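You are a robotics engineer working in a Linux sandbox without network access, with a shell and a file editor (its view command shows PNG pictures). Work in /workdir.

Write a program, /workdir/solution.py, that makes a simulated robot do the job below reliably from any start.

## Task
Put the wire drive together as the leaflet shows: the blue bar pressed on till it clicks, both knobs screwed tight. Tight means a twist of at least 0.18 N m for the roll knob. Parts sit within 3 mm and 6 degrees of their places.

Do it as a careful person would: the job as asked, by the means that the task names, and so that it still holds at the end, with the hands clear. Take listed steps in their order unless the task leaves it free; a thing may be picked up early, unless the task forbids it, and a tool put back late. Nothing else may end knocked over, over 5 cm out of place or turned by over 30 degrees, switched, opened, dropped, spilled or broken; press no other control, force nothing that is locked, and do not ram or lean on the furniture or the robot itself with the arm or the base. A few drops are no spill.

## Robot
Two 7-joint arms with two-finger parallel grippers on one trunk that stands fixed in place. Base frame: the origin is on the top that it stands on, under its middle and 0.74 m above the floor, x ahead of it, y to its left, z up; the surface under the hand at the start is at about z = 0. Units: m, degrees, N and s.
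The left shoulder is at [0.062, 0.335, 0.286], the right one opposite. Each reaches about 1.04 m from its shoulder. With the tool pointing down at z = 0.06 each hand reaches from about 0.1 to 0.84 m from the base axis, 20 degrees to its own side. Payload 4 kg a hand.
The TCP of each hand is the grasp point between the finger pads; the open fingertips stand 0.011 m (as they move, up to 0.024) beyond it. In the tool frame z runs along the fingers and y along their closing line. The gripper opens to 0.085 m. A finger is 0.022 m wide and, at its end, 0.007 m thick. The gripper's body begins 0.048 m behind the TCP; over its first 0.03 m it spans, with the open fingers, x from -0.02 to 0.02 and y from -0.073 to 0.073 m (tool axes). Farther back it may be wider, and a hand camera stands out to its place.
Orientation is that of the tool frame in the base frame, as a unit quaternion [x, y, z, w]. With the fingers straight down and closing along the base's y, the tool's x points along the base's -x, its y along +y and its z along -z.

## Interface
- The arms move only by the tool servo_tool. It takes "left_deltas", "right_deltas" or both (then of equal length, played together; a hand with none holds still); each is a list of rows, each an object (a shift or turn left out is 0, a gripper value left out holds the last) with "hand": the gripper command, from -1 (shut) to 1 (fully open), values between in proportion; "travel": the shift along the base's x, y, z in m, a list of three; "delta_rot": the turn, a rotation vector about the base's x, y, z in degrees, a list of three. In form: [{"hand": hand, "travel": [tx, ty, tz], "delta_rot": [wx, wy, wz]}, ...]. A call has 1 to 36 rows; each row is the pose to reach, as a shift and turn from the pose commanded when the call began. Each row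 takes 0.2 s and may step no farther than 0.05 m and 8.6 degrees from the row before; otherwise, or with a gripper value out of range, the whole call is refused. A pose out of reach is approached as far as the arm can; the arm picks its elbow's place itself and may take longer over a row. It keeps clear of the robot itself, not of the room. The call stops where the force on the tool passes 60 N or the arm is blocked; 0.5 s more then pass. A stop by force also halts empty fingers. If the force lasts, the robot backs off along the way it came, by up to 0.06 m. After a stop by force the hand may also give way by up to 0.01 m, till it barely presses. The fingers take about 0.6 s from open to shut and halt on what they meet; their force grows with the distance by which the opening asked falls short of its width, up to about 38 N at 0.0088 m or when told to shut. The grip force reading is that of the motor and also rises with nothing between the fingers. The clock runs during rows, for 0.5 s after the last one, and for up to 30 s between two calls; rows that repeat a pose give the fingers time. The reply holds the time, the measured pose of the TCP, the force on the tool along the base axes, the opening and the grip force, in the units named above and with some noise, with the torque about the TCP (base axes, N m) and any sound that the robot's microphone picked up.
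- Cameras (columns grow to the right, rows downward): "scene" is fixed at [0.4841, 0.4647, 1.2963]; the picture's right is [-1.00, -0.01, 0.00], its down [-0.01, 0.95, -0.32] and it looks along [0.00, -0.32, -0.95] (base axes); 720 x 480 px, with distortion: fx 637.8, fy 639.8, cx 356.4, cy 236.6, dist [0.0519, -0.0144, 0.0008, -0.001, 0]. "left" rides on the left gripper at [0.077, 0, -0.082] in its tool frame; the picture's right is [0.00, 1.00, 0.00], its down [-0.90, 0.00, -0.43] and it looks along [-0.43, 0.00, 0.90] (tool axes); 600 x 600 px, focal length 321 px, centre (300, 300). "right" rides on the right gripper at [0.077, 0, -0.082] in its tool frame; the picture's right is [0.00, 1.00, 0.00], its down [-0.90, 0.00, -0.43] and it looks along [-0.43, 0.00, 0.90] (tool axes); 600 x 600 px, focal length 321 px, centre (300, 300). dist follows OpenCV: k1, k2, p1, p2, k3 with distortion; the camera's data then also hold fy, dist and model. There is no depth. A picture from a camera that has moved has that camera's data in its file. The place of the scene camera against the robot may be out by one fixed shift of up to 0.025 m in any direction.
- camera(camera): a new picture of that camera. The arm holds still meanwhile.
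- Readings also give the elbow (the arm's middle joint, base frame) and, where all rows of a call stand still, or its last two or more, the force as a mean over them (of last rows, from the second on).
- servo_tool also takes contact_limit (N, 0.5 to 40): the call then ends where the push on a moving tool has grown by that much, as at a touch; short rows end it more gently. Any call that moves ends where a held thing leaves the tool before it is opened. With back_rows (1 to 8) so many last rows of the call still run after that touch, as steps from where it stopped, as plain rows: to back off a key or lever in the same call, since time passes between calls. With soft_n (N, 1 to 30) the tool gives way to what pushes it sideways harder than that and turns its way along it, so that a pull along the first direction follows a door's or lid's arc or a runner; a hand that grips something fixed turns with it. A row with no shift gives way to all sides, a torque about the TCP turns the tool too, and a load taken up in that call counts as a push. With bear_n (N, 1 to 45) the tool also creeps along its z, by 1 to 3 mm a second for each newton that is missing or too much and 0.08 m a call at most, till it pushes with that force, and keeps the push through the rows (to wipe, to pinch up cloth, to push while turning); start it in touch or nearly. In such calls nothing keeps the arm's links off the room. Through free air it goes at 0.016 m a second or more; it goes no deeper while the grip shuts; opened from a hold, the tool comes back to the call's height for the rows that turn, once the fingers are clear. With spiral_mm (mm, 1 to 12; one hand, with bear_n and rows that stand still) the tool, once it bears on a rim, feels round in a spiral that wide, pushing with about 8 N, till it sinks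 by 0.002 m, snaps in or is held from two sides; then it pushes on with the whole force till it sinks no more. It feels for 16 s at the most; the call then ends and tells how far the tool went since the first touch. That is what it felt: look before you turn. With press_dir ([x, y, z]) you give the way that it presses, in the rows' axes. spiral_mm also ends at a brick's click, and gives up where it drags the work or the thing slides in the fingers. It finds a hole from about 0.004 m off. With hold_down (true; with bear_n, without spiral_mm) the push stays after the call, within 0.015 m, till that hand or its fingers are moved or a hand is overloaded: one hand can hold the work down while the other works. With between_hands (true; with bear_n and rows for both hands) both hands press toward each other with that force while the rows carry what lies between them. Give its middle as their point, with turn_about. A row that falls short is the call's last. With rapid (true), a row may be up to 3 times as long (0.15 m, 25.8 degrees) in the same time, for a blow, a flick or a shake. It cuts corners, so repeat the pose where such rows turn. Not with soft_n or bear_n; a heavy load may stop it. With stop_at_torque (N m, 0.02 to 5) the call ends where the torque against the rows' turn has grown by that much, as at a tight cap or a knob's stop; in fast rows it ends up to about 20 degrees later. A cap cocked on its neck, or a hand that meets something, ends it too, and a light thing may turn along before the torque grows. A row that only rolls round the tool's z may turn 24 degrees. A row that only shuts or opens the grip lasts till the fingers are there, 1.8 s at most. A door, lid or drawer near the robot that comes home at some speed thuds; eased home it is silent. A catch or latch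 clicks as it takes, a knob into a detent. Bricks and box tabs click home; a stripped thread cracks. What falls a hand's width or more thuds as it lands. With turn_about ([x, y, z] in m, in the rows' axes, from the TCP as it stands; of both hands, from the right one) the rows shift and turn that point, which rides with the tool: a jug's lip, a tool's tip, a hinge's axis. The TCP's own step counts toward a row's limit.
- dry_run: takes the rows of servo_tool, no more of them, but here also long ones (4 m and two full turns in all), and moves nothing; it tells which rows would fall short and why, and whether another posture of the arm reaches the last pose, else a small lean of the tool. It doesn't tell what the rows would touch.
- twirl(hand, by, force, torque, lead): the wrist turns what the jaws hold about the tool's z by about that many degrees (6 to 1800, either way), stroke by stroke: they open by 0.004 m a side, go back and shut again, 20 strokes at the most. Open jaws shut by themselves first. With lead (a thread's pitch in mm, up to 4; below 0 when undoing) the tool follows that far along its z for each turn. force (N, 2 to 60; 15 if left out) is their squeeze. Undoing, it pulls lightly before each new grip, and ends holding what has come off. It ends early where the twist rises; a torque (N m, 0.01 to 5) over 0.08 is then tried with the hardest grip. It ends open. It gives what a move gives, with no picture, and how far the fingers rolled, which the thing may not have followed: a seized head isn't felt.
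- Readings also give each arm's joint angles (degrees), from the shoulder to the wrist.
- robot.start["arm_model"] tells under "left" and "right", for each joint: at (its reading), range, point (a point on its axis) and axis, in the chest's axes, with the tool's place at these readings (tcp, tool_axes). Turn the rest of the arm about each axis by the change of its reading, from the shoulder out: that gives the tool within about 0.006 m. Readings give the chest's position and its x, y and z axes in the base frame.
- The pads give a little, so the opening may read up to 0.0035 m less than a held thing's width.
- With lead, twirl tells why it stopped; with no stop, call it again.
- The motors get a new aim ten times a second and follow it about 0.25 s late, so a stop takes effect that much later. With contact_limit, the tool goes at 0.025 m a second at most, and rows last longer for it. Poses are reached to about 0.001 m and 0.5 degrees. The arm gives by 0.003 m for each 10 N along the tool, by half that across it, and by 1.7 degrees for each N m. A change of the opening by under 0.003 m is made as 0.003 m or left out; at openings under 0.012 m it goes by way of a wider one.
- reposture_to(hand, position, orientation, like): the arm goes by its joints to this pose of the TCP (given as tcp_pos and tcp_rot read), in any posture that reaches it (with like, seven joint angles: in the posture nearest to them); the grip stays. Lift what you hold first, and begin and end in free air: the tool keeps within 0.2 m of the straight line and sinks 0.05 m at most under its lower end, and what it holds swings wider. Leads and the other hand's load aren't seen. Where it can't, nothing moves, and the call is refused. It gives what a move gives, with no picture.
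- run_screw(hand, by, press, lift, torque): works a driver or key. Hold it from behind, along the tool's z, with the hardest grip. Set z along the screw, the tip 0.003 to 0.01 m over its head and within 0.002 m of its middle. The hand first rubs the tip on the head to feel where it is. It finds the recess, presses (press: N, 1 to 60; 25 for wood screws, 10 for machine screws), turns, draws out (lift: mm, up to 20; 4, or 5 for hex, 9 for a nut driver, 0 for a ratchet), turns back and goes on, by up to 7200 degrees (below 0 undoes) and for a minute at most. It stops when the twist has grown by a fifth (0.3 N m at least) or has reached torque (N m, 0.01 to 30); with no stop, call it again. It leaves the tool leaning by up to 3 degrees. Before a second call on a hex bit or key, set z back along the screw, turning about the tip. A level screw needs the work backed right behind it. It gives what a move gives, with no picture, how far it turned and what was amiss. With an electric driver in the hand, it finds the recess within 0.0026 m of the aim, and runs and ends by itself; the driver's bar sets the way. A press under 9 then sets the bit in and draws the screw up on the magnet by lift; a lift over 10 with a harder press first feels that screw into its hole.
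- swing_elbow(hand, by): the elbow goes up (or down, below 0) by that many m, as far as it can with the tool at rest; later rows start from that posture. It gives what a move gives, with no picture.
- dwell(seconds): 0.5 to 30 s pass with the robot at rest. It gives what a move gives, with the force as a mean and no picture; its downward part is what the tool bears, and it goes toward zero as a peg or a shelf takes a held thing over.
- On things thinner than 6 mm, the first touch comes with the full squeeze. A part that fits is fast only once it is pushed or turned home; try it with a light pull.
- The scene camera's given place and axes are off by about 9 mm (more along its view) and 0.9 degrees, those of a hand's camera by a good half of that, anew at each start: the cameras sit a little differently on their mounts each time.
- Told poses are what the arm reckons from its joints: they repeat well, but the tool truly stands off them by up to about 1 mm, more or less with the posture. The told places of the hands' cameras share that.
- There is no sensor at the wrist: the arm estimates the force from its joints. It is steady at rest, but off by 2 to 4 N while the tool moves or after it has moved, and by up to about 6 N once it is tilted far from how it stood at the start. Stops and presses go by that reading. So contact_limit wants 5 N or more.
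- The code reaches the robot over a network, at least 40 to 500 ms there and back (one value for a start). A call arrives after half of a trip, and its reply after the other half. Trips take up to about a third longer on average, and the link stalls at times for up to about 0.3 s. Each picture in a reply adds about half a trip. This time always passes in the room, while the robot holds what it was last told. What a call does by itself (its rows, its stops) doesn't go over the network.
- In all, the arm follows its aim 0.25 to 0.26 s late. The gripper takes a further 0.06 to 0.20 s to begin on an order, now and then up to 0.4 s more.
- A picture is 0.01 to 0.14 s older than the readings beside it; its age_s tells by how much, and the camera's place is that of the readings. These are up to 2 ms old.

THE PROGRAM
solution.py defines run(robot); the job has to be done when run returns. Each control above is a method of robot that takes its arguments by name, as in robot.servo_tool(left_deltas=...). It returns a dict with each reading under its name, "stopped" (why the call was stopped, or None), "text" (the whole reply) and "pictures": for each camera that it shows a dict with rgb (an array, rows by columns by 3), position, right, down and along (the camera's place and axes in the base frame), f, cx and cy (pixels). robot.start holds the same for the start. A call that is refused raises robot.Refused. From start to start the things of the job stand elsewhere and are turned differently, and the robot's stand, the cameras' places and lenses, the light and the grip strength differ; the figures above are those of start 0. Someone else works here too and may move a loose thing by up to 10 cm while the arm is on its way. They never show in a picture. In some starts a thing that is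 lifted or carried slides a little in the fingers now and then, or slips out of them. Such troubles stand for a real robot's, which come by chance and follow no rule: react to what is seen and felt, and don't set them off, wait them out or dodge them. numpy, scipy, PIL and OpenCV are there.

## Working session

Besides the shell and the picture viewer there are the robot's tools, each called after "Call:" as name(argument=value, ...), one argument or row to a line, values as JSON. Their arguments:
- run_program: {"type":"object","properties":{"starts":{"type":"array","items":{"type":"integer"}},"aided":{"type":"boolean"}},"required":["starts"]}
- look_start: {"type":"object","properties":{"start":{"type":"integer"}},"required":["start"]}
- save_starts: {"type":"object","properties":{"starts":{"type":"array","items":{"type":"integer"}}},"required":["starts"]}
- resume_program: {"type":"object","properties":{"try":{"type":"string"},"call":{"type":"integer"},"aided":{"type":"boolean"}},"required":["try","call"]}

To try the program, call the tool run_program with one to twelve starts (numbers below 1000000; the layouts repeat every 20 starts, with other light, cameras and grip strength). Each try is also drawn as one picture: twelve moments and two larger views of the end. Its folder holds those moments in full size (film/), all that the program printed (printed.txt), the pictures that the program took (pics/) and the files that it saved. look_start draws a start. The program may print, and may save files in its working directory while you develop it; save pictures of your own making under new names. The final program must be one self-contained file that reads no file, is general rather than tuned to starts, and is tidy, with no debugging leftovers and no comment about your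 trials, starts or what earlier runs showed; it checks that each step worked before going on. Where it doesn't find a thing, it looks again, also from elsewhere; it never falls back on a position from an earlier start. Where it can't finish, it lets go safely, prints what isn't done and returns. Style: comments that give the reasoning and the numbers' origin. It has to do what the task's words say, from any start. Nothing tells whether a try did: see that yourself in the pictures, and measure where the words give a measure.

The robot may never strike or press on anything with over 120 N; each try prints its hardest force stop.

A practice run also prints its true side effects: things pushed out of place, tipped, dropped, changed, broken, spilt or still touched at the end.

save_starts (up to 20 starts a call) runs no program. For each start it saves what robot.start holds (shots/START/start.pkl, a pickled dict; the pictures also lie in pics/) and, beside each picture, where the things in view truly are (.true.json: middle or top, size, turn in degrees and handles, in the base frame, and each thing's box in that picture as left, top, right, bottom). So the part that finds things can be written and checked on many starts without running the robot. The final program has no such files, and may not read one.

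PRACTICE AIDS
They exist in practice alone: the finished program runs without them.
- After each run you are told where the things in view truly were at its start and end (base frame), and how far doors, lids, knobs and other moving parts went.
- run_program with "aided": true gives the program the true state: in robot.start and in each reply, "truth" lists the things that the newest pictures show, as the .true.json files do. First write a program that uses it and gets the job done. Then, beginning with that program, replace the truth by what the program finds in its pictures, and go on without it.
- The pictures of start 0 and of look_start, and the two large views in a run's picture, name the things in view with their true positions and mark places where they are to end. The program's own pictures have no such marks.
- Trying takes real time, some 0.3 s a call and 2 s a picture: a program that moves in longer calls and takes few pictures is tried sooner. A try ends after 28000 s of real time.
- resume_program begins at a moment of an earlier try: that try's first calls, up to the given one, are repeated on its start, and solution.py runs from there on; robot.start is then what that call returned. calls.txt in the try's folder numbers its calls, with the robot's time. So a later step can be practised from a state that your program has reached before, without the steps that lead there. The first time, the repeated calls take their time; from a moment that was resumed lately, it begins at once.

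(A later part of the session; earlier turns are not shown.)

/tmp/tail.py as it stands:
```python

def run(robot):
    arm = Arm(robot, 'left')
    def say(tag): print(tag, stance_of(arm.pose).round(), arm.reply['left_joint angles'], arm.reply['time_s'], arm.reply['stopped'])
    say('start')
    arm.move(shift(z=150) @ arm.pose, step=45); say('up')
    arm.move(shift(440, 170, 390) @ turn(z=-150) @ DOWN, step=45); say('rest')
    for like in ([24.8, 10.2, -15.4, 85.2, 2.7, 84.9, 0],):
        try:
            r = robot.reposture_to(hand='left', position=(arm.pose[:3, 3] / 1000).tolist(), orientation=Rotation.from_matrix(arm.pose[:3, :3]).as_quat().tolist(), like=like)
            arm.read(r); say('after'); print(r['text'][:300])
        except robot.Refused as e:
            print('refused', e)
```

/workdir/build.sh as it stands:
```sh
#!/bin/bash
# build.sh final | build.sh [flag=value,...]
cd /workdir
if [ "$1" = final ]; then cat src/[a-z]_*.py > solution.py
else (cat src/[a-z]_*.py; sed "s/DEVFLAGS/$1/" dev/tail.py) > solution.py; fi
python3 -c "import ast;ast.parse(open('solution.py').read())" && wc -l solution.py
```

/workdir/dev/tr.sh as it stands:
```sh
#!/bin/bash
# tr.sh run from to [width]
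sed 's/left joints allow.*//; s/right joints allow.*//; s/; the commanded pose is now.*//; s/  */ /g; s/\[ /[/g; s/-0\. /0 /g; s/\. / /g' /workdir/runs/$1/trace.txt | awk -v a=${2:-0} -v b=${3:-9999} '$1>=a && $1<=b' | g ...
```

Call:
run_program(
  starts=[602,613,618,600,601,604,605,607,612,615,616,619],
)

```text
start 602: the program ran to its end; ended at 934 s after 358 calls; force stops 0; side effects: none; picture: runs/031_start602/film.png
truly, at the start (base frame, m): drive roll middle [0.453, 0.261, 0.006], turned 3.0 degrees; pressure roll middle [0.387, 0.21, 0.006], turned 148.0 degrees; drive roll middle [0.283, 0.066, 0.006], turned 130.0 degrees; pressure roll middle [0.508, -0.076, 0.006], turned 44.0 degrees; wire guide middle [0.671, -0.016, 0.013], turned -108.0 degrees; roll knob middle [0.614, 0.039, 0.016], turned 156.0 degrees; roll knob middle [0.387, -0.105, 0.016], turned -101.0 degrees; keeper bar middle [0.175, -0.089, 0.008], turned -80.0 degrees; leaflet middle [0.454, -0.271, 0.133], turned -178.0 degrees
truly, at the end (base frame, m): drive roll middle [0.514, 0.069, 0.067], turned -1.0 degrees; pressure roll middle [0.446, 0.035, 0.067], turned -12.0 degrees; drive roll middle [0.446, 0.069, 0.067], turned -3.0 degrees; pressure roll middle [0.514, 0.034, 0.067], turned -77.0 degrees; wire guide middle [0.48, 0.05, 0.071], turned 0.0 degrees; roll knob middle [0.514, 0.069, 0.088], turned 26.0 degrees; roll knob middle [0.446, 0.069, 0.088], turned -133.0 degrees; keeper bar middle [0.48, 0.034, 0.082], turned 0.0 degrees; leaflet middle [0.454, -0.271, 0.133], turned -178.0 degrees
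358 calls, 1534 s; []

start 613: the program ran to its end; ended at 1082 s after 364 calls; force stops 0; side effects: none; picture: runs/031_start613/film.png
truly, at the start (base frame, m): drive roll middle [0.731, 0.129, 0.006], turned 50.0 degrees; pressure roll middle [0.589, 0.107, 0.006], turned -5.0 degrees; drive roll middle [0.342, -0.028, 0.006], turned -5.0 degrees; pressure roll middle [0.306, -0.15, 0.006], turned 103.0 degrees; wire guide middle [0.744, 0.02, 0.013], turned 43.0 degrees; roll knob middle [0.688, 0.22, 0.016], turned -134.0 degrees; roll knob middle [0.516, 0.255, 0.016], turned 158.0 degrees; keeper bar middle [0.26, 0.014, 0.008], turned -20.0 degrees; leaflet middle [0.612, -0.245, 0.133], turned -171.0 degrees
truly, at the end (base frame, m): drive roll middle [0.614, 0.019, 0.067], turned 89.0 degrees; pressure roll middle [0.614, -0.016, 0.067], turned -156.0 degrees; drive roll middle [0.546, 0.019, 0.067], turned -92.0 degrees; pressure roll middle [0.546, -0.016, 0.067], turned -9.0 degrees; wire guide middle [0.58, 0.0, 0.071], turned 0.0 degrees; roll knob middle [0.546, 0.019, 0.088], turned 174.0 degrees; roll knob middle [0.614, 0.019, 0.088], turned -51.0 degrees; keeper bar middle [0.58, -0.015, 0.082], turned 0.0 degrees; leaflet middle [0.612, -0.245, 0.133], turned -171.0 degrees
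364 calls, 1740 s; []

start 618: the program ran to its end; ended at 979 s after 370 calls; force stops 0; side effects: none; picture: runs/031_start618/film.png
truly, at the start (base frame, m): drive roll middle [0.764, 0.092, 0.006], turned -134.0 degrees; pressure roll middle [0.759, 0.15, 0.006], turned -88.0 degrees; drive roll middle [0.555, 0.16, 0.006], turned -131.0 degrees; pressure roll middle [0.315, -0.09, 0.006], turned 174.0 degrees; wire guide middle [0.679, -0.063, 0.013], turned 99.0 degrees; roll knob middle [0.72, 0.034, 0.016], turned 105.0 degrees; roll knob middle [0.476, 0.22, 0.016], turned -131.0 degrees; keeper bar middle [0.269, 0.01, 0.008], turned 172.0 degrees; leaflet middle [0.463, -0.267, 0.133], turned 174.0 degrees
truly, at the end (base frame, m): drive roll middle [0.496, 0.069, 0.067], turned 88.0 degrees; pressure roll middle [0.564, 0.034, 0.067], turned 119.0 degrees; drive roll middle [0.564, 0.069, 0.067], turned 89.0 degrees; pressure roll middle [0.496, 0.034, 0.067], turned 52.0 degrees; wire guide middle [0.53, 0.05, 0.071], turned -180.0 degrees; roll knob middle [0.564, 0.069, 0.088], turned 52.0 degrees; roll knob middle [0.496, 0.069, 0.088], turned 155.0 degrees; keeper bar middle [0.53, 0.034, 0.082], turned -180.0 degrees; leaflet middle [0.463, -0.267, 0.133], turned 174.0 degrees
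370 calls, 1681 s; []

start 600: the program ran to its end; ended at 969 s after 359 calls; force stops 0; side effects: none; picture: runs/031_start600/film.png
truly, at the start (base frame, m): drive roll middle [0.586, -0.111, 0.006], turned 59.0 degrees; pressure roll middle [0.393, 0.044, 0.006], turned -6.0 degrees; drive roll middle [0.267, 0.137, 0.006], turned 83.0 degrees; pressure roll middle [0.36, 0.1, 0.006], turned -108.0 degrees; wire guide middle [0.643, -0.129, 0.013], turned -128.0 degrees; roll knob middle [0.705, -0.105, 0.016], turned -89.0 degrees; roll knob middle [0.291, 0.031, 0.016], turned -168.0 degrees; keeper bar middle [0.38, -0.04, 0.008], turned 81.0 degrees; leaflet middle [0.592, -0.31, 0.133], turned 173.0 degrees
truly, at the end (base frame, m): drive roll middle [0.564, 0.019, 0.067], turned 87.0 degrees; pressure roll middle [0.564, -0.016, 0.067], turned -139.0 degrees; drive roll middle [0.496, 0.019, 0.067], turned -1.0 degrees; pressure roll middle [0.496, -0.016, 0.067], turned 109.0 degrees; wire guide middle [0.53, 0.0, 0.071], turned 0.0 degrees; roll knob middle [0.564, 0.019, 0.088], turned 36.0 degrees; roll knob middle [0.496, 0.019, 0.088], turned -13.0 degrees; keeper bar middle [0.53, -0.016, 0.082], turned 180.0 degrees; leaflet middle [0.592, -0.31, 0.133], turned 173.0 degrees
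359 calls, 1615 s; []

start 601: the program ran to its end; ended at 1151 s after 471 calls; force stops 0; side effects: none; picture: runs/031_start601/film.png
truly, at the start (base frame, m): drive roll middle [0.693, -0.054, 0.006], turned -162.0 degrees; pressure roll middle [0.35, -0.092, 0.006], turned 158.0 degrees; drive roll middle [0.278, -0.075, 0.006], turned 16.0 degrees; pressure roll middle [0.485, 0.153, 0.006], turned -42.0 degrees; wire guide middle [0.792, -0.008, 0.013], turned 88.0 degrees; roll knob middle [0.701, 0.027, 0.016], turned -88.0 degrees; roll knob middle [0.461, -0.063, 0.016], turned 86.0 degrees; keeper bar middle [0.176, 0.058, 0.008], turned 126.0 degrees; leaflet middle [0.612, -0.256, 0.133], turned 171.0 degrees
truly, at the end (base frame, m): drive roll middle [0.564, 0.069, 0.067], turned 89.0 degrees; pressure roll middle [0.496, 0.035, 0.067], turned 36.0 degrees; drive roll middle [0.496, 0.069, 0.067], turned -92.0 degrees; pressure roll middle [0.564, 0.034, 0.067], turned -129.0 degrees; wire guide middle [0.53, 0.05, 0.071], turned 0.0 degrees; roll knob middle [0.564, 0.069, 0.088], turned 84.0 degrees; roll knob middle [0.496, 0.069, 0.088], turned 88.0 degrees; keeper bar middle [0.53, 0.035, 0.082], turned 180.0 degrees; leaflet middle [0.612, -0.256, 0.133], turned 171.0 degrees
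471 calls, 1819 s; ['the pressure roll slipped out', 'the roll knob slipped out']

start 604: the program ran to its end; ended at 1136 s after 447 calls; force stops 0; side effects: none; picture: runs/031_start604/film.png
truly, at the start (base frame, m): drive roll middle [0.239, 0.116, 0.006], turned -47.0 degrees; pressure roll middle [0.38, -0.053, 0.006], turned -76.0 degrees; drive roll middle [0.492, -0.076, 0.006], turned -14.0 degrees; pressure roll middle [0.153, -0.104, 0.006], turned -166.0 degrees; wire guide middle [0.316, 0.049, 0.013], turned -52.0 degrees; roll knob middle [0.071, 0.095, 0.016], turned 103.0 degrees; roll knob middle [0.358, -0.152, 0.016], turned 146.0 degrees; keeper bar middle [0.382, -0.333, 0.008], turned -2.0 degrees; leaflet middle [0.491, 0.166, 0.133], turned -46.0 degrees
truly, at the end (base frame, m): drive roll middle [0.224, -0.039, 0.067], turned 42.0 degrees; pressure roll middle [0.297, -0.062, 0.067], turned -1.0 degrees; drive roll middle [0.272, -0.087, 0.067], turned 43.0 degrees; pressure roll middle [0.249, -0.014, 0.067], turned 123.0 degrees; wire guide middle [0.262, -0.05, 0.071], turned -46.0 degrees; roll knob middle [0.272, -0.087, 0.088], turned -86.0 degrees; roll knob middle [0.224, -0.039, 0.088], turned -68.0 degrees; keeper bar middle [0.273, -0.039, 0.082], turned -45.0 degrees; leaflet middle [0.491, 0.166, 0.133], turned -46.0 degrees
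447 calls, 1829 s; ['the pressure roll slipped out', 'the keeper bar slipped out', 'the roll knob slipped out']

start 605: the program ran to its end; ended at 1059 s after 369 calls; force stops 0; side effects: none; picture: runs/031_start605/film.png
truly, at the start (base frame, m): drive roll middle [0.234, 0.148, 0.006], turned 132.0 degrees; pressure roll middle [0.082, 0.028, 0.006], turned -144.0 degrees; drive roll middle [0.416, -0.18, 0.006], turned 154.0 degrees; pressure roll middle [0.185, -0.099, 0.006], turned -76.0 degrees; wire guide middle [0.319, 0.063, 0.013], turned 173.0 degrees; roll knob middle [0.151, -0.144, 0.016], turned -150.0 degrees; roll knob middle [0.396, -0.098, 0.016], turned -38.0 degrees; keeper bar middle [0.289, -0.314, 0.008], turned -92.0 degrees; leaflet middle [0.492, 0.155, 0.133], turned -47.0 degrees
truly, at the end (base frame, m): drive roll middle [0.224, -0.039, 0.067], turned 133.0 degrees; pressure roll middle [0.297, -0.063, 0.067], turned -111.0 degrees; drive roll middle [0.272, -0.087, 0.067], turned -136.0 degrees; pressure roll middle [0.249, -0.014, 0.067], turned -79.0 degrees; wire guide middle [0.262, -0.05, 0.071], turned -46.0 degrees; roll knob middle [0.224, -0.039, 0.088], turned 68.0 degrees; roll knob middle [0.272, -0.087, 0.088], turned 138.0 degrees; keeper bar middle [0.273, -0.039, 0.082], turned -45.0 degrees; leaflet middle [0.492, 0.155, 0.133], turned -47.0 degrees
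369 calls, 1729 s; []

start 607: the program ran to its end; ended at 1396 s after 508 calls; force stops 0; side effects: none; picture: runs/031_start607/film.png
truly, at the start (base frame, m): drive roll middle [0.445, 0.105, 0.006], turned 55.0 degrees; pressure roll middle [0.529, 0.114, 0.006], turned -16.0 degrees; drive roll middle [0.184, -0.058, 0.006], turned -158.0 degrees; pressure roll middle [0.651, -0.04, 0.006], turned 95.0 degrees; wire guide middle [0.637, 0.092, 0.013], turned 39.0 degrees; roll knob middle [0.654, -0.101, 0.016], turned -28.0 degrees; roll knob middle [0.219, 0.012, 0.016], turned -71.0 degrees; keeper bar middle [0.342, -0.05, 0.008], turned -42.0 degrees; leaflet middle [0.57, -0.302, 0.133], turned -173.0 degrees
truly, at the end (base frame, m): drive roll middle [0.564, 0.019, 0.067], turned 89.0 degrees; pressure roll middle [0.496, -0.016, 0.067], turned -165.0 degrees; drive roll middle [0.496, 0.019, 0.067], turned 89.0 degrees; pressure roll middle [0.564, -0.016, 0.067], turned -16.0 degrees; wire guide middle [0.53, 0.0, 0.071], turned 0.0 degrees; roll knob middle [0.564, 0.019, 0.088], turned 131.0 degrees; roll knob middle [0.496, 0.019, 0.088], turned -88.0 degrees; keeper bar middle [0.53, -0.016, 0.082], turned 0.0 degrees; leaflet middle [0.57, -0.302, 0.133], turned -173.0 degrees
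508 calls, 2181 s; ['the wire guide slipped out', 'the drive roll slipped out', 'the roll knob slipped out']

start 612: the program ran to its end; ended at 1283 s after 473 calls; force stops 0; side effects: none; picture: runs/031_start612/film.png
truly, at the start (base frame, m): drive roll middle [0.667, -0.066, 0.006], turned -155.0 degrees; pressure roll middle [0.738, -0.049, 0.006], turned -52.0 degrees; drive roll middle [0.32, 0.085, 0.006], turned 102.0 degrees; pressure roll middle [0.448, 0.096, 0.006], turned 26.0 degrees; wire guide middle [0.692, 0.032, 0.013], turned 40.0 degrees; roll knob middle [0.738, -0.216, 0.016], turned 150.0 degrees; roll knob middle [0.369, -0.039, 0.016], turned -54.0 degrees; keeper bar middle [0.226, 0.121, 0.008], turned -89.0 degrees; leaflet middle [0.465, -0.267, 0.133], turned 176.0 degrees
truly, at the end (base frame, m): drive roll middle [0.496, 0.019, 0.067], turned 88.0 degrees; pressure roll middle [0.496, -0.016, 0.067], turned -143.0 degrees; drive roll middle [0.564, 0.019, 0.067], turned -1.0 degrees; pressure roll middle [0.564, -0.016, 0.067], turned -117.0 degrees; wire guide middle [0.53, 0.0, 0.071], turned 0.0 degrees; roll knob middle [0.496, 0.019, 0.088], turned 169.0 degrees; roll knob middle [0.564, 0.019, 0.088], turned -141.0 degrees; keeper bar middle [0.53, -0.015, 0.082], turned 0.0 degrees; leaflet middle [0.465, -0.267, 0.133], turned 176.0 degrees
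473 calls, 2148 s; ['the drive roll slipped out']

start 615: the program ran to its end; ended at 1024 s after 393 calls; force stops 0; side effects: none; picture: runs/031_start615/film.png
truly, at the start (base frame, m): drive roll middle [0.742, 0.103, 0.006], turned -121.0 degrees; pressure roll middle [0.702, -0.006, 0.006], turned 110.0 degrees; drive roll middle [0.547, 0.114, 0.006], turned -115.0 degrees; pressure roll middle [0.309, -0.027, 0.006], turned -14.0 degrees; wire guide middle [0.689, -0.061, 0.013], turned 150.0 degrees; roll knob middle [0.739, -0.109, 0.016], turned -44.0 degrees; roll knob middle [0.539, -0.099, 0.016], turned -76.0 degrees; keeper bar middle [0.348, -0.09, 0.008], turned 9.0 degrees; leaflet middle [0.563, -0.274, 0.133], turned -176.0 degrees
truly, at the end (base frame, m): drive roll middle [0.496, 0.019, 0.067], turned 179.0 degrees; pressure roll middle [0.564, -0.016, 0.067], turned -24.0 degrees; drive roll middle [0.564, 0.019, 0.067], turned -91.0 degrees; pressure roll middle [0.496, -0.016, 0.067], turned -137.0 degrees; wire guide middle [0.53, 0.0, 0.071], turned -180.0 degrees; roll knob middle [0.496, 0.019, 0.088], turned -143.0 degrees; roll knob middle [0.564, 0.019, 0.088], turned -162.0 degrees; keeper bar middle [0.53, -0.016, 0.082], turned -180.0 degrees; leaflet middle [0.563, -0.274, 0.133], turned -176.0 degrees
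393 calls, 1763 s; ['the fingers missed the drive roll']

start 616: the program ran to its end; ended at 1057 s after 378 calls; force stops 0; side effects: none; picture: runs/031_start616/film.png
truly, at the start (base frame, m): drive roll middle [0.688, 0.099, 0.006], turned 111.0 degrees; pressure roll middle [0.813, -0.088, 0.006], turned 42.0 degrees; drive roll middle [0.451, 0.123, 0.006], turned -166.0 degrees; pressure roll middle [0.563, 0.168, 0.006], turned -51.0 degrees; wire guide middle [0.602, -0.073, 0.013], turned -142.0 degrees; roll knob middle [0.744, 0.047, 0.016], turned 106.0 degrees; roll knob middle [0.274, -0.084, 0.016], turned -55.0 degrees; keeper bar middle [0.271, 0.047, 0.008], turned -27.0 degrees; leaflet middle [0.528, -0.251, 0.133], turned 173.0 degrees
truly, at the end (base frame, m): drive roll middle [0.564, 0.019, 0.067], turned 89.0 degrees; pressure roll middle [0.496, -0.016, 0.067], turned -33.0 degrees; drive roll middle [0.496, 0.019, 0.067], turned 179.0 degrees; pressure roll middle [0.564, -0.016, 0.067], turned 148.0 degrees; wire guide middle [0.53, 0.0, 0.071], turned 180.0 degrees; roll knob middle [0.564, 0.019, 0.088], turned -81.0 degrees; roll knob middle [0.496, 0.019, 0.088], turned 168.0 degrees; keeper bar middle [0.53, -0.016, 0.082], turned 0.0 degrees; leaflet middle [0.528, -0.251, 0.133], turned 173.0 degrees
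378 calls, 1693 s; ['the fingers missed the drive roll']

start 619: the program ran to its end; ended at 999 s after 329 calls; force stops 0; side effects: none; picture: runs/031_start619/film.png
truly, at the start (base frame, m): drive roll middle [0.757, -0.002, 0.006], turned 173.0 degrees; pressure roll middle [0.634, 0.201, 0.006], turned 94.0 degrees; drive roll middle [0.381, 0.095, 0.006], turned 106.0 degrees; pressure roll middle [0.349, -0.001, 0.006], turned -16.0 degrees; wire guide middle [0.67, 0.037, 0.013], turned 159.0 degrees; roll knob middle [0.642, 0.133, 0.016], turned 7.0 degrees; roll knob middle [0.2, -0.095, 0.016], turned 6.0 degrees; keeper bar middle [0.605, -0.047, 0.008], turned 3.0 degrees; leaflet middle [0.526, -0.222, 0.133], turned -172.0 degrees
truly, at the end (base frame, m): drive roll middle [0.496, 0.069, 0.067], turned 89.0 degrees; pressure roll middle [0.564, 0.034, 0.067], turned -70.0 degrees; drive roll middle [0.564, 0.069, 0.067], turned -2.0 degrees; pressure roll middle [0.496, 0.034, 0.067], turned -140.0 degrees; wire guide middle [0.53, 0.05, 0.071], turned -180.0 degrees; roll knob middle [0.564, 0.069, 0.088], turned -110.0 degrees; roll knob middle [0.496, 0.069, 0.088], turned 10.0 degrees; keeper bar middle [0.53, 0.034, 0.082], turned 0.0 degrees; leaflet middle [0.526, -0.222, 0.133], turned -172.0 degrees
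329 calls, 1692 s; []
```

```bash
cd /workdir; cat > dev/t_sum.py <<'EOF'
import sys,glob,pickle,re,numpy as np
for d in sorted(glob.glob(f'/workdir/runs/{sys.argv[1]}_*')):
    s,tape,trace=pickle.load(open(d+'/log.pkl','rb'))[:3]
    tw=[];cur=[]
    for name,k,r in tape:
        if name=='servo_tool' and 'stop_at_torque' in k:
            h='left' if 'left_deltas' in k else 'right'; cur.append(r[h+'_torque'][2])
            if len(cur)==24: tw.append(round(float(np.mean(cur[12:])-np.mean(cur[:9])),2)); cur=[]
    heard=[(i+1,m) for i,(n,k,r) in enumerate(tape) for m in re.findall('heard: *(.*)',r.get('text',''))]
    ins=sum(' insert ' in l for l in trace); ml=sum('measure_load' in l for l in trace)
    H=[l.split('->')[1].split()[0] for l in trace if 'height_over->' in l]
    print(d[-3:],'twist',tw,'insert',ins,'measure',ml,'heights',*H,'| heard',[(i,m[:14]) for i,m in heard])
EOF
python3 dev/t_sum.py 031; cat runs/031_start607/printed.txt; ls runs/031_start607
```

```text
600 twist [0.36, 0.22] insert 8 measure 8 heights -0.20 -0.00 0.02 -0.71 -0.47 0.29 0.97 0.11 -0.60 -0.38 | heard [(232, 'snap')]
601 twist [0.35, 0.27] insert 11 measure 10 heights 0.05 -0.01 -0.05 0.02 0.13 -0.92 -0.78 0.26 1.37 -0.11 None -0.44 -0.96 0.16 | heard [(285, 'snap')]
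602 twist [0.18, 0.17, 0.29] insert 8 measure 8 heights -0.30 -0.19 -0.31 -0.40 -0.60 0.20 1.00 -0.31 -0.57 -0.53 -0.75 | heard [(202, 'snap')]
604 twist [0.22, 0.28] insert 11 measure 9 heights -0.12 0.11 0.30 -0.13 -0.04 -0.15 -0.33 0.09 -0.03 1.31 -0.07 -0.96 -0.74 0.35 | heard [(311, 'snap'), (381, 'thud')]
605 twist [0.29, 0.26] insert 8 measure 8 heights 0.20 0.44 0.65 -0.35 -0.01 0.49 1.58 0.33 -0.47 -0.75 | heard [(242, 'snap')]
607 twist [0.24, 0.22] insert 11 measure 8 heights -0.28 -0.59 -0.16 -0.48 -0.69 -0.91 0.23 1.14 -0.18 -0.88 -0.99 -0.24 | heard [(267, 'snap')]
612 twist [0.19, 0.33] insert 9 measure 9 heights 0.02 -0.27 -0.03 0.01 -0.28 -0.57 0.48 1.33 0.16 -0.79 -0.74 | heard [(267, 'snap')]
613 twist [0.38, 0.22] insert 8 measure 8 heights -0.41 0.01 -0.08 -0.29 -0.25 0.42 1.09 0.23 -0.32 -0.47 | heard [(220, 'snap')]
615 twist [0.34, 0.27] insert 8 measure 9 heights 0.03 -0.02 0.13 -0.08 -0.41 -0.43 0.66 1.43 0.07 -0.55 -0.85 | heard [(266, 'snap')]
616 twist [0.26, 0.21] insert 8 measure 8 heights -0.17 0.06 -0.23 -0.06 -0.43 -0.80 0.25 1.07 -0.05 -0.90 -0.96 | heard [(251, 'snap')]
618 twist [0.33, 0.23] insert 8 measure 8 heights -0.05 0.01 0.17 -0.59 -0.52 0.28 1.17 0.16 -0.58 -0.94 | heard [(243, 'snap')]
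619 twist [0.21, 0.21] insert 8 measure 8 heights -0.19 0.23 -0.11 -0.57 -0.30 0.15 0.89 -0.19 -0.90 -0.95 | heard [(214, 'snap')]
508 calls, 2181 s; ['the wire guide slipped out', 'the drive roll slipped out', 'the roll knob slipped out']
calls.txt
film
film.png
log.pkl
pics
printed.txt
solution.py
trace.txt
```

View /workdir/runs/031_start607/film.png

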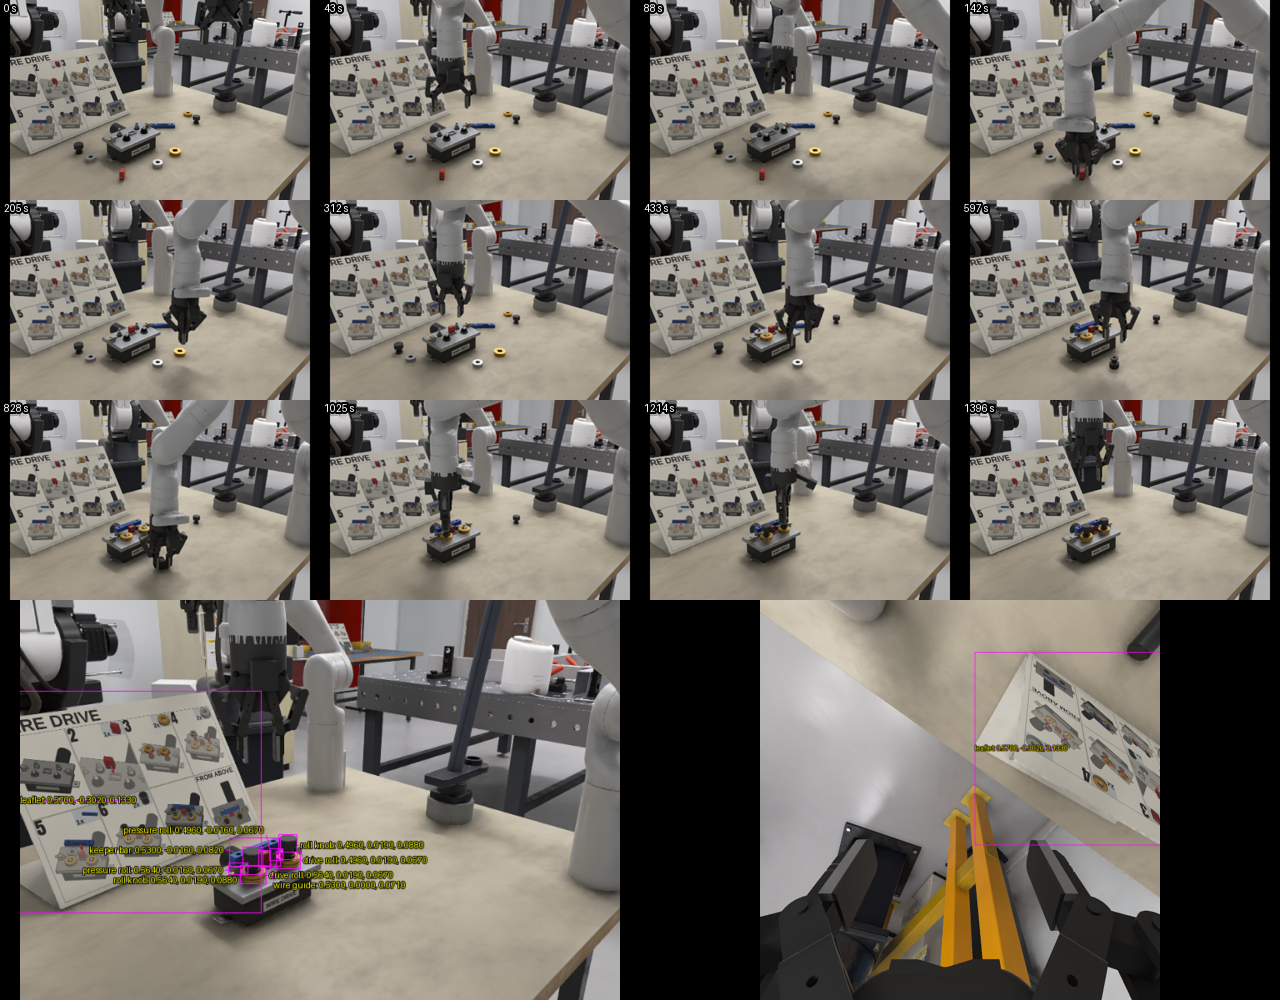

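```bash
cd /workdir; cat > dev/t_tw.py <<'EOF'
import sys,glob,pickle,re,numpy as np
np.set_printoptions(precision=2,suppress=True,linewidth=220)
rows=[]
for d in sorted(sum((glob.glob(f'/workdir/runs/{p}_*') for p in sys.argv[1].split(',')),[])):
    try: s,tape,trace=pickle.load(open(d+'/log.pkl','rb'))[:3]
    except Exception: continue
    cur=[]
    for i,(name,k,r) in enumerate(tape):
        if name=='servo_tool' and 'stop_at_torque' in k:
            h='left' if 'left_deltas' in k else 'right'; cur.append((r[h+'_torque'][2],r[h+'_grasp_force'],r[h+'_grip_width']*1e3,r[h+'_wrist_force'][2]))
            if len(cur)==24:
                c=np.array(cur); cur=[]
                rows.append((c[12:,1].mean(),c[12:,0].mean()-c[:9,0].mean(),c[:9,0].mean(),c[12:,0].mean(),c[:9,0].std(),c[12:,0].std(),c[12:,2].mean()))
                if len(sys.argv)>2 and sys.argv[2] in d: print(d[-3:],i,c[:9,0],c[9:,0])
R=np.array(rows); R=R[np.argsort(R[:,0])]
for c in np.array_split(R,6): print('grip %.1f-%.1f'%(c[0,0],c[-1,0]),'twist mean %.3f sd %.3f min %.2f'%(c[:,1].mean(),c[:,1].std(),c[:,1].min()),'idle %.2f grip %.2f'%(c[:,2].mean(),c[:,3].mean()),'single sd %.2f %.2f'%(c[:,4].mean(),c[:,5].mean()),'w %.1f'%c[:,6].mean(),len(c))
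EOF
python3 dev/t_tw.py 026,030,031 602; grep -n "twirl->" runs/031_start602/trace.txt | cut -c1-330; python3 - <<'EOF'
import pickle
s,tape,trace=pickle.load(open('/workdir/runs/031_start602/log.pkl','rb'))[:3]
for n,k,r in tape:
    if n=='twirl': print(k,[l for l in r['text'].split('\n') if not l.startswith(('left','right','chest','time'))])
EOF
```

```text
602 252 [ 0.07  0.15  0.1  -0.07  0.07  0.    0.09 -0.02 -0.01] [ 0.1   0.47  0.47  0.19  0.45 -0.04  0.45  0.6  -0.1   0.24  0.02  0.17  0.17  0.3   0.24]
602 303 [ 0.1  -0.08 -0.01  0.02 -0.04  0.13  0.07  0.05  0.08] [ 0.1  -0.2   0.2   0.6   0.2  -0.15  0.2   0.38  0.45 -0.02  0.12 -0.3   0.41  0.29  0.3 ]
602 344 [ 0.05  0.12 -0.08  0.15  0.18  0.13  0.05 -0.07  0.1 ] [ 0.12  0.32  0.1   0.65  0.46 -0.1  -0.16  0.57  0.36  0.18  0.84  0.49  0.26  0.24  0.49]
grip 28.7-30.7 twist mean 0.272 sd 0.042 min 0.19 idle 0.02 grip 0.30 single sd 0.06 0.11 w 26.7 11
grip 30.7-33.8 twist mean 0.290 sd 0.074 min 0.19 idle 0.03 grip 0.32 single sd 0.07 0.12 w 26.7 11
grip 33.9-35.8 twist mean 0.256 sd 0.054 min 0.18 idle 0.05 grip 0.31 single sd 0.06 0.13 w 26.7 11
grip 35.8-37.6 twist mean 0.245 sd 0.054 min 0.14 idle 0.02 grip 0.26 single sd 0.07 0.12 w 26.7 11
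grip 37.8-39.9 twist mean 0.247 sd 0.048 min 0.17 idle 0.01 grip 0.26 single sd 0.07 0.17 w 26.7 11
grip 41.7-42.9 twist mean 0.285 sd 0.061 min 0.22 idle 0.00 grip 0.29 single sd 0.07 0.15 w 26.7 10
342:225    twirl-> None t444 T[513.9  68.9 121.9  -0.4   0.5 -50.4] q7 167 w39.2 F[1.3, -0.5, 0.4] Tz-0.03 fingers rolled: 920.0 strokes: 6 
343:226    twirl-> None t504 T[513.8  69.2 120.   -0.3   0.1 -49.9] q7 166 w39.2 F[-0.5, -0.1, 0.3] Tz0.23 fingers rolled: 720.0 strokes: 5 
344:227    twirl-> None t567 T[514.   69.4 119.2  -1.    0.7 121.1] q7 23 w39.2 F[0.6, -0.4, 0.0] Tz0.06 fingers rolled: 540.0 strokes: 6 stopped: the twist at the wrist rose to the torque asked for 
409:276    twirl-> None t704 T[446.   68.3 121.1   0.4  -0.9 -60.5] q7 165 w39.7 F[0.0, 0.3, -0.3] Tz-0.07 fingers rolled: 990.0 strokes: 6 
410:277    twirl-> None t764 T[446.4  69.4 120.    0.2  -0.6 -60.9] q7 166 w40.0 F[-0.3, -0.4, -0.7] Tz0.06 fingers rolled: 720.0 strokes: 5 
411:278    twirl-> None t816 T[445.4  68.4 118.9   0.3  -1.2  73.6] q7 53 w39.2 F[0.5, -0.9, -0.4] Tz0.04 fingers rolled: 450.0 strokes: 5 stopped: the twist at the wrist rose to the torque asked for 
453:319      twirl-> None t883 T[446.1  68.8 116.3   0.1   0.1 -91.1] q7 -110 w40.5 F[0.4, 0.8, 0.6] Tz0.06 fingers rolled: 0.0 strokes: 2 stopped: the twist at the wrist rose to the torque asked for 
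{'hand': 'left', 'by': 1800.0, 'force': 15, 'torque': 0.25, 'lead': 1.25} ['fingers rolled: 920.0', 'strokes: 6']
{'hand': 'left', 'by': 1800.0, 'force': 15, 'torque': 0.25, 'lead': 1.25} ['fingers rolled: 720.0', 'strokes: 5']
{'hand': 'left', 'by': 1512.0000000000043, 'force': 15, 'torque': 0.25, 'lead': 1.25} ['fingers rolled: 540.0', 'strokes: 6', 'stopped: the twist at the wrist rose to the torque asked for']
{'hand': 'left', 'by': 1800.0, 'force': 15, 'torque': 0.25, 'lead': 1.25} ['fingers rolled: 990.0', 'strokes: 6']
{'hand': 'left', 'by': 1800.0, 'force': 15, 'torque': 0.25, 'lead': 1.25} ['fingers rolled: 720.0', 'strokes: 5']
{'hand': 'left', 'by': 1512.0000000000043, 'force': 15, 'torque': 0.25, 'lead': 1.25} ['fingers rolled: 450.0', 'strokes: 5', 'stopped: the twist at the wrist rose to the torque asked for']
{'hand': 'left', 'by': 446.4000000000033, 'force': 15, 'torque': 0.25, 'lead': 1.25} ['fingers rolled: 0.0', 'strokes: 2', 'stopped: the twist at the wrist rose to the torque asked for']
```

```bash
cd /workdir; dev/tr.sh 031_start619 205 275 120 | grep -E "twirl|tighten|install"; python3 - <<'EOF'
import pickle
s,tape,trace=pickle.load(open('/workdir/runs/031_start619/log.pkl','rb'))[:3]
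print([i+1 for i,(n,k,r) in enumerate(tape) if 'stop_at_torque' in k][:24])
EOF
sed -n '250,262p' runs/031_start619/calls.txt | cut -c1-140
cat > solution.py <<'EOF'
import numpy as np
def run(robot):
    def read(n):
        return np.mean([robot.servo_tool(left_deltas=[{}])['left_torque'][2] for _ in range(n)])
    print('held', round(read(16), 3), robot.start['left_grip_width'], robot.start['left_grasp_force'])
    total = 0
    for step in [1] * 6 + [2] * 7 + [5] * 6:
        row = {'delta_rot': [0, 0, step]}
        r = robot.servo_tool(left_deltas=[row, row]); total += step
        print(total, r['left_joint angles'][6], round(read(12), 2), end=' | ')
    robot.servo_tool(left_deltas=[{'hand': 0.2}] * 2)
    print('open', round(read(16), 3))
    robot.servo_tool(left_deltas=[{'travel': [0, 0, z]} for z in (0.03, 0.06, 0.1)])
EOF
python3 - <<'EOF'
import pickle
s,tape,trace=pickle.load(open('/workdir/runs/031_start619/log.pkl','rb'))[:3]
for n,k,r in [t for t in tape if 'stop_at_torque' in t[1]][22:24]: print(k,r['left_joint angles'],r['time_s'])
EOF
```

```text
224 install roll knob P[563.4 68.6 88.5 0 0 0.2] 
237 twirl-> None t558 T[564.5 69.3 119.7 -1.1 0.4 -39.5] q7 164 w39.2 F[0.4, 0.9, 0.6] Tz-0.01 fingers rolled: 910.0 str
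238 twirl-> None t630 T[564.3 68.7 117.5 -0.1 0.1 -40.3] q7 165 w39.2 F[1.2, 0.3, -0.5] Tz-0.04 fingers rolled: 900.0 st
239 twirl-> None t669 T[564.3 68.5 116.3 0.1 0.7 19.6] q7 113 w39.7 F[0.6, 1.2, 1.0] Tz-0.09 fingers rolled: 321.0 strok
266 tighten-> True  
[241, 242, 243, 244, 245, 246, 247, 248, 249, 251, 252, 253, 254, 255, 256, 257, 258, 259, 260, 261, 262, 263, 264, 265]
250 692.5 s servo_tool
251 694.0 s servo_tool
252 695.5 s servo_tool
253 697.1 s servo_tool
254 698.6 s servo_tool
255 700.2 s servo_tool
256 702.1 s servo_tool
257 704.1 s servo_tool
258 706.1 s servo_tool
259 707.6 s servo_tool
260 709.1 s servo_tool
261 710.6 s servo_tool
262 712.5 s servo_tool
{'left_deltas': [{'travel': [0.0, 0.0, 0.0], 'delta_rot': [0.049073862886097545, 0.03656530977275785, -5.999687886390648]}, {'travel': [0.0, 0.0, 0.0], 'delta_rot': [0.049073862886097545, 0.03656530977275785, -5.999687886390648]}, {'travel': [0.0, 0.0, 0.0], 'delta_rot': [0.049073862886097545, 0.03656530977275785, -5.999687886390648]}], 'stop_at_torque': 0.7} [17.5, 46.4, -19.2, 75.2, 16.5, 60.9, 50.9] 716.3
{'left_deltas': [{'travel': [0.0, 0.0, 0.0], 'delta_rot': [0.04251518149273955, 0.05934360736873766, -5.999555883197286]}, {'travel': [0.0, 0.0, 0.0], 'delta_rot': [0.04251518149273955, 0.05934360736873766, -5.999555883197286]}, {'travel': [0.0, 0.0, 0.0], 'delta_rot': [0.04251518149273955, 0.05934360736873766, -5.999555883197286]}], 'stop_at_torque': 0.7} [16.9, 46.6, -20.6, 75.3, 17.8, 61.0, 55.8] 718.3
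```

Call:
resume_program(
  try="031_start619",
  call=265,
)

```text
start 619: the program ran to its end; ended at 1042 s after 281 calls; force stops 0; side effects: none; picture: runs/032_start619/film.png
truly, at the start (base frame, m): drive roll middle [0.757, -0.002, 0.006], turned 173.0 degrees; pressure roll middle [0.634, 0.201, 0.006], turned 94.0 degrees; drive roll middle [0.381, 0.095, 0.006], turned 106.0 degrees; pressure roll middle [0.349, -0.001, 0.006], turned -16.0 degrees; wire guide middle [0.67, 0.037, 0.013], turned 159.0 degrees; roll knob middle [0.642, 0.133, 0.016], turned 7.0 degrees; roll knob middle [0.2, -0.095, 0.016], turned 6.0 degrees; keeper bar middle [0.605, -0.047, 0.008], turned 3.0 degrees; leaflet middle [0.526, -0.222, 0.133], turned -172.0 degrees
truly, at the end (base frame, m): drive roll middle [0.496, 0.069, 0.067], turned 90.0 degrees; pressure roll middle [0.564, 0.034, 0.067], turned -70.0 degrees; drive roll middle [0.564, 0.069, 0.067], turned 2.0 degrees; pressure roll middle [0.496, 0.034, 0.067], turned -140.0 degrees; wire guide middle [0.53, 0.05, 0.071], turned -180.0 degrees; roll knob middle [0.564, 0.069, 0.089], turned -59.0 degrees; roll knob middle [0.2, -0.095, 0.016], turned 6.0 degrees; keeper bar middle [0.53, 0.034, 0.082], turned 0.0 degrees; leaflet middle [0.526, -0.222, 0.133], turned -172.0 degrees
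held 0.09 0.0267 38.2
1 56.0 -0.0 | 2 55.3 0.13 | 3 54.2 0.1 | 4 53.6 -0.14 | 5 52.6 -0.16 | 6 51.9 -0.11 | 8 50.2 -0.09 | 10 48.5 -0.07 | 12 46.8 -0.09 | 14 44.9 -0.13 | 16 43.1 -0.13 | 18 41.4 -0.09 | 20 39.8 -0.16 | 25 35.5 -0.06 | 30 31.1 -0.09 | 35 26.7 -0.11 | 40 22.6 -0.02 | 45 18.4 0.01 | 50 13.9 0.16 | open 0.109
```

```bash
cd /workdir; cat > solution.py <<'EOF'
import numpy as np
def run(robot):
    def step(by):
        row = {'delta_rot': [0, 0, by]}
        return robot.servo_tool(left_deltas=[row, row, row])['left_torque'][2]
    back, forth = [], []
    for _ in range(8):
        back.append([step(6) for _ in range(12)])
        forth.append([step(-6) for _ in range(12)])
    print('undo ', np.mean(back, 0).round(2).tolist()); print('tight', np.mean(forth, 0).round(2).tolist())
    print('first undo', np.round(back[0], 2).tolist())
    robot.servo_tool(left_deltas=[{'hand': 0.2}] * 2)
    robot.servo_tool(left_deltas=[{'travel': [0, 0, z]} for z in (0.03, 0.06, 0.1)])
EOF
```

```text
(no output)
```

Call:
resume_program(
  try="031_start619",
  call=265,
)

```text
start 619: the program ran to its end; ended at 1017 s after 194 calls; force stops 0; side effects: none; picture: runs/033_start619/film.png
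truly, at the start (base frame, m): drive roll middle [0.757, -0.002, 0.006], turned 173.0 degrees; pressure roll middle [0.634, 0.201, 0.006], turned 94.0 degrees; drive roll middle [0.381, 0.095, 0.006], turned 106.0 degrees; pressure roll middle [0.349, -0.001, 0.006], turned -16.0 degrees; wire guide middle [0.67, 0.037, 0.013], turned 159.0 degrees; roll knob middle [0.642, 0.133, 0.016], turned 7.0 degrees; roll knob middle [0.2, -0.095, 0.016], turned 6.0 degrees; keeper bar middle [0.605, -0.047, 0.008], turned 3.0 degrees; leaflet middle [0.526, -0.222, 0.133], turned -172.0 degrees
truly, at the end (base frame, m): drive roll middle [0.496, 0.069, 0.067], turned 90.0 degrees; pressure roll middle [0.564, 0.034, 0.067], turned -70.0 degrees; drive roll middle [0.564, 0.069, 0.067], turned -2.0 degrees; pressure roll middle [0.496, 0.034, 0.067], turned -140.0 degrees; wire guide middle [0.53, 0.05, 0.071], turned -180.0 degrees; roll knob middle [0.564, 0.069, 0.088], turned -104.0 degrees; roll knob middle [0.2, -0.095, 0.016], turned 6.0 degrees; keeper bar middle [0.53, 0.034, 0.082], turned 0.0 degrees; leaflet middle [0.526, -0.222, 0.133], turned -172.0 degrees
undo  [-0.3, -0.26, -0.14, -0.16, -0.1, -0.05, -0.09, -0.03, -0.03, -0.06, -0.03, -0.01]
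tight [-0.01, -0.03, -0.02, -0.0, -0.03, -0.05, -0.0, 0.05, 0.09, 0.17, 0.25, 0.25]
first undo [-0.35, -0.4, -0.27, -0.5, -0.19, -0.09, -0.17, -0.15, 0.0, -0.06, -0.06, -0.07]
```

```bash
cd /workdir; ./build.sh final; awk 'length>120{print FILENAME": "FNR": "length}' src/*.py; python3 -m pyflakes solution.py 2>&1 | head; python3 - <<'EOF'
import ast,re,collections
src=open('/workdir/solution.py').read(); t=ast.parse(src)
names=collections.Counter(re.findall(r'[A-Za-z_]\w*',src))
defs=set()
for n in ast.walk(t):
    if isinstance(n,(ast.FunctionDef,ast.ClassDef)): defs.add(n.name)
    if isinstance(n,ast.Name) and isinstance(n.ctx,ast.Store): defs.add(n.id)
    if isinstance(n,ast.Attribute) and isinstance(n.ctx,ast.Store): defs.add(n.attr)
    if isinstance(n,ast.alias): defs.add(n.asname or n.name)
    if isinstance(n,ast.arg): defs.add(n.arg)
print('used once:',sorted(d for d in defs if names[d]==1))
for f in ast.walk(t):
    if isinstance(f,ast.FunctionDef):
        st={n.id for n in ast.walk(f) if isinstance(n,ast.Name) and isinstance(n.ctx,ast.Store)}|{a.arg for a in f.args.args}
        ld={n.id for n in ast.walk(f) if isinstance(n,ast.Name) and isinstance(n.ctx,ast.Load)}
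        u=st-ld-{'_','self'}
        if u: print(f.name,u)
print([l for l in src.split('\n') if re.search(r'(?i)\b(trial|run \d|start \d|debug|todo|earlier run|was seen|open\(|pickle)',l)])
EOF
```

```text
2066 solution.py
src/b_vision.py: 602: 122
src/c_arm.py: 53: 121
python3.13: No module named pyflakes
used once: []
best_outline {'kind'}
['        self.proven = [(0, 0), (60, 335), (60, -335)]  # places where something was seen to stand on the table']
```

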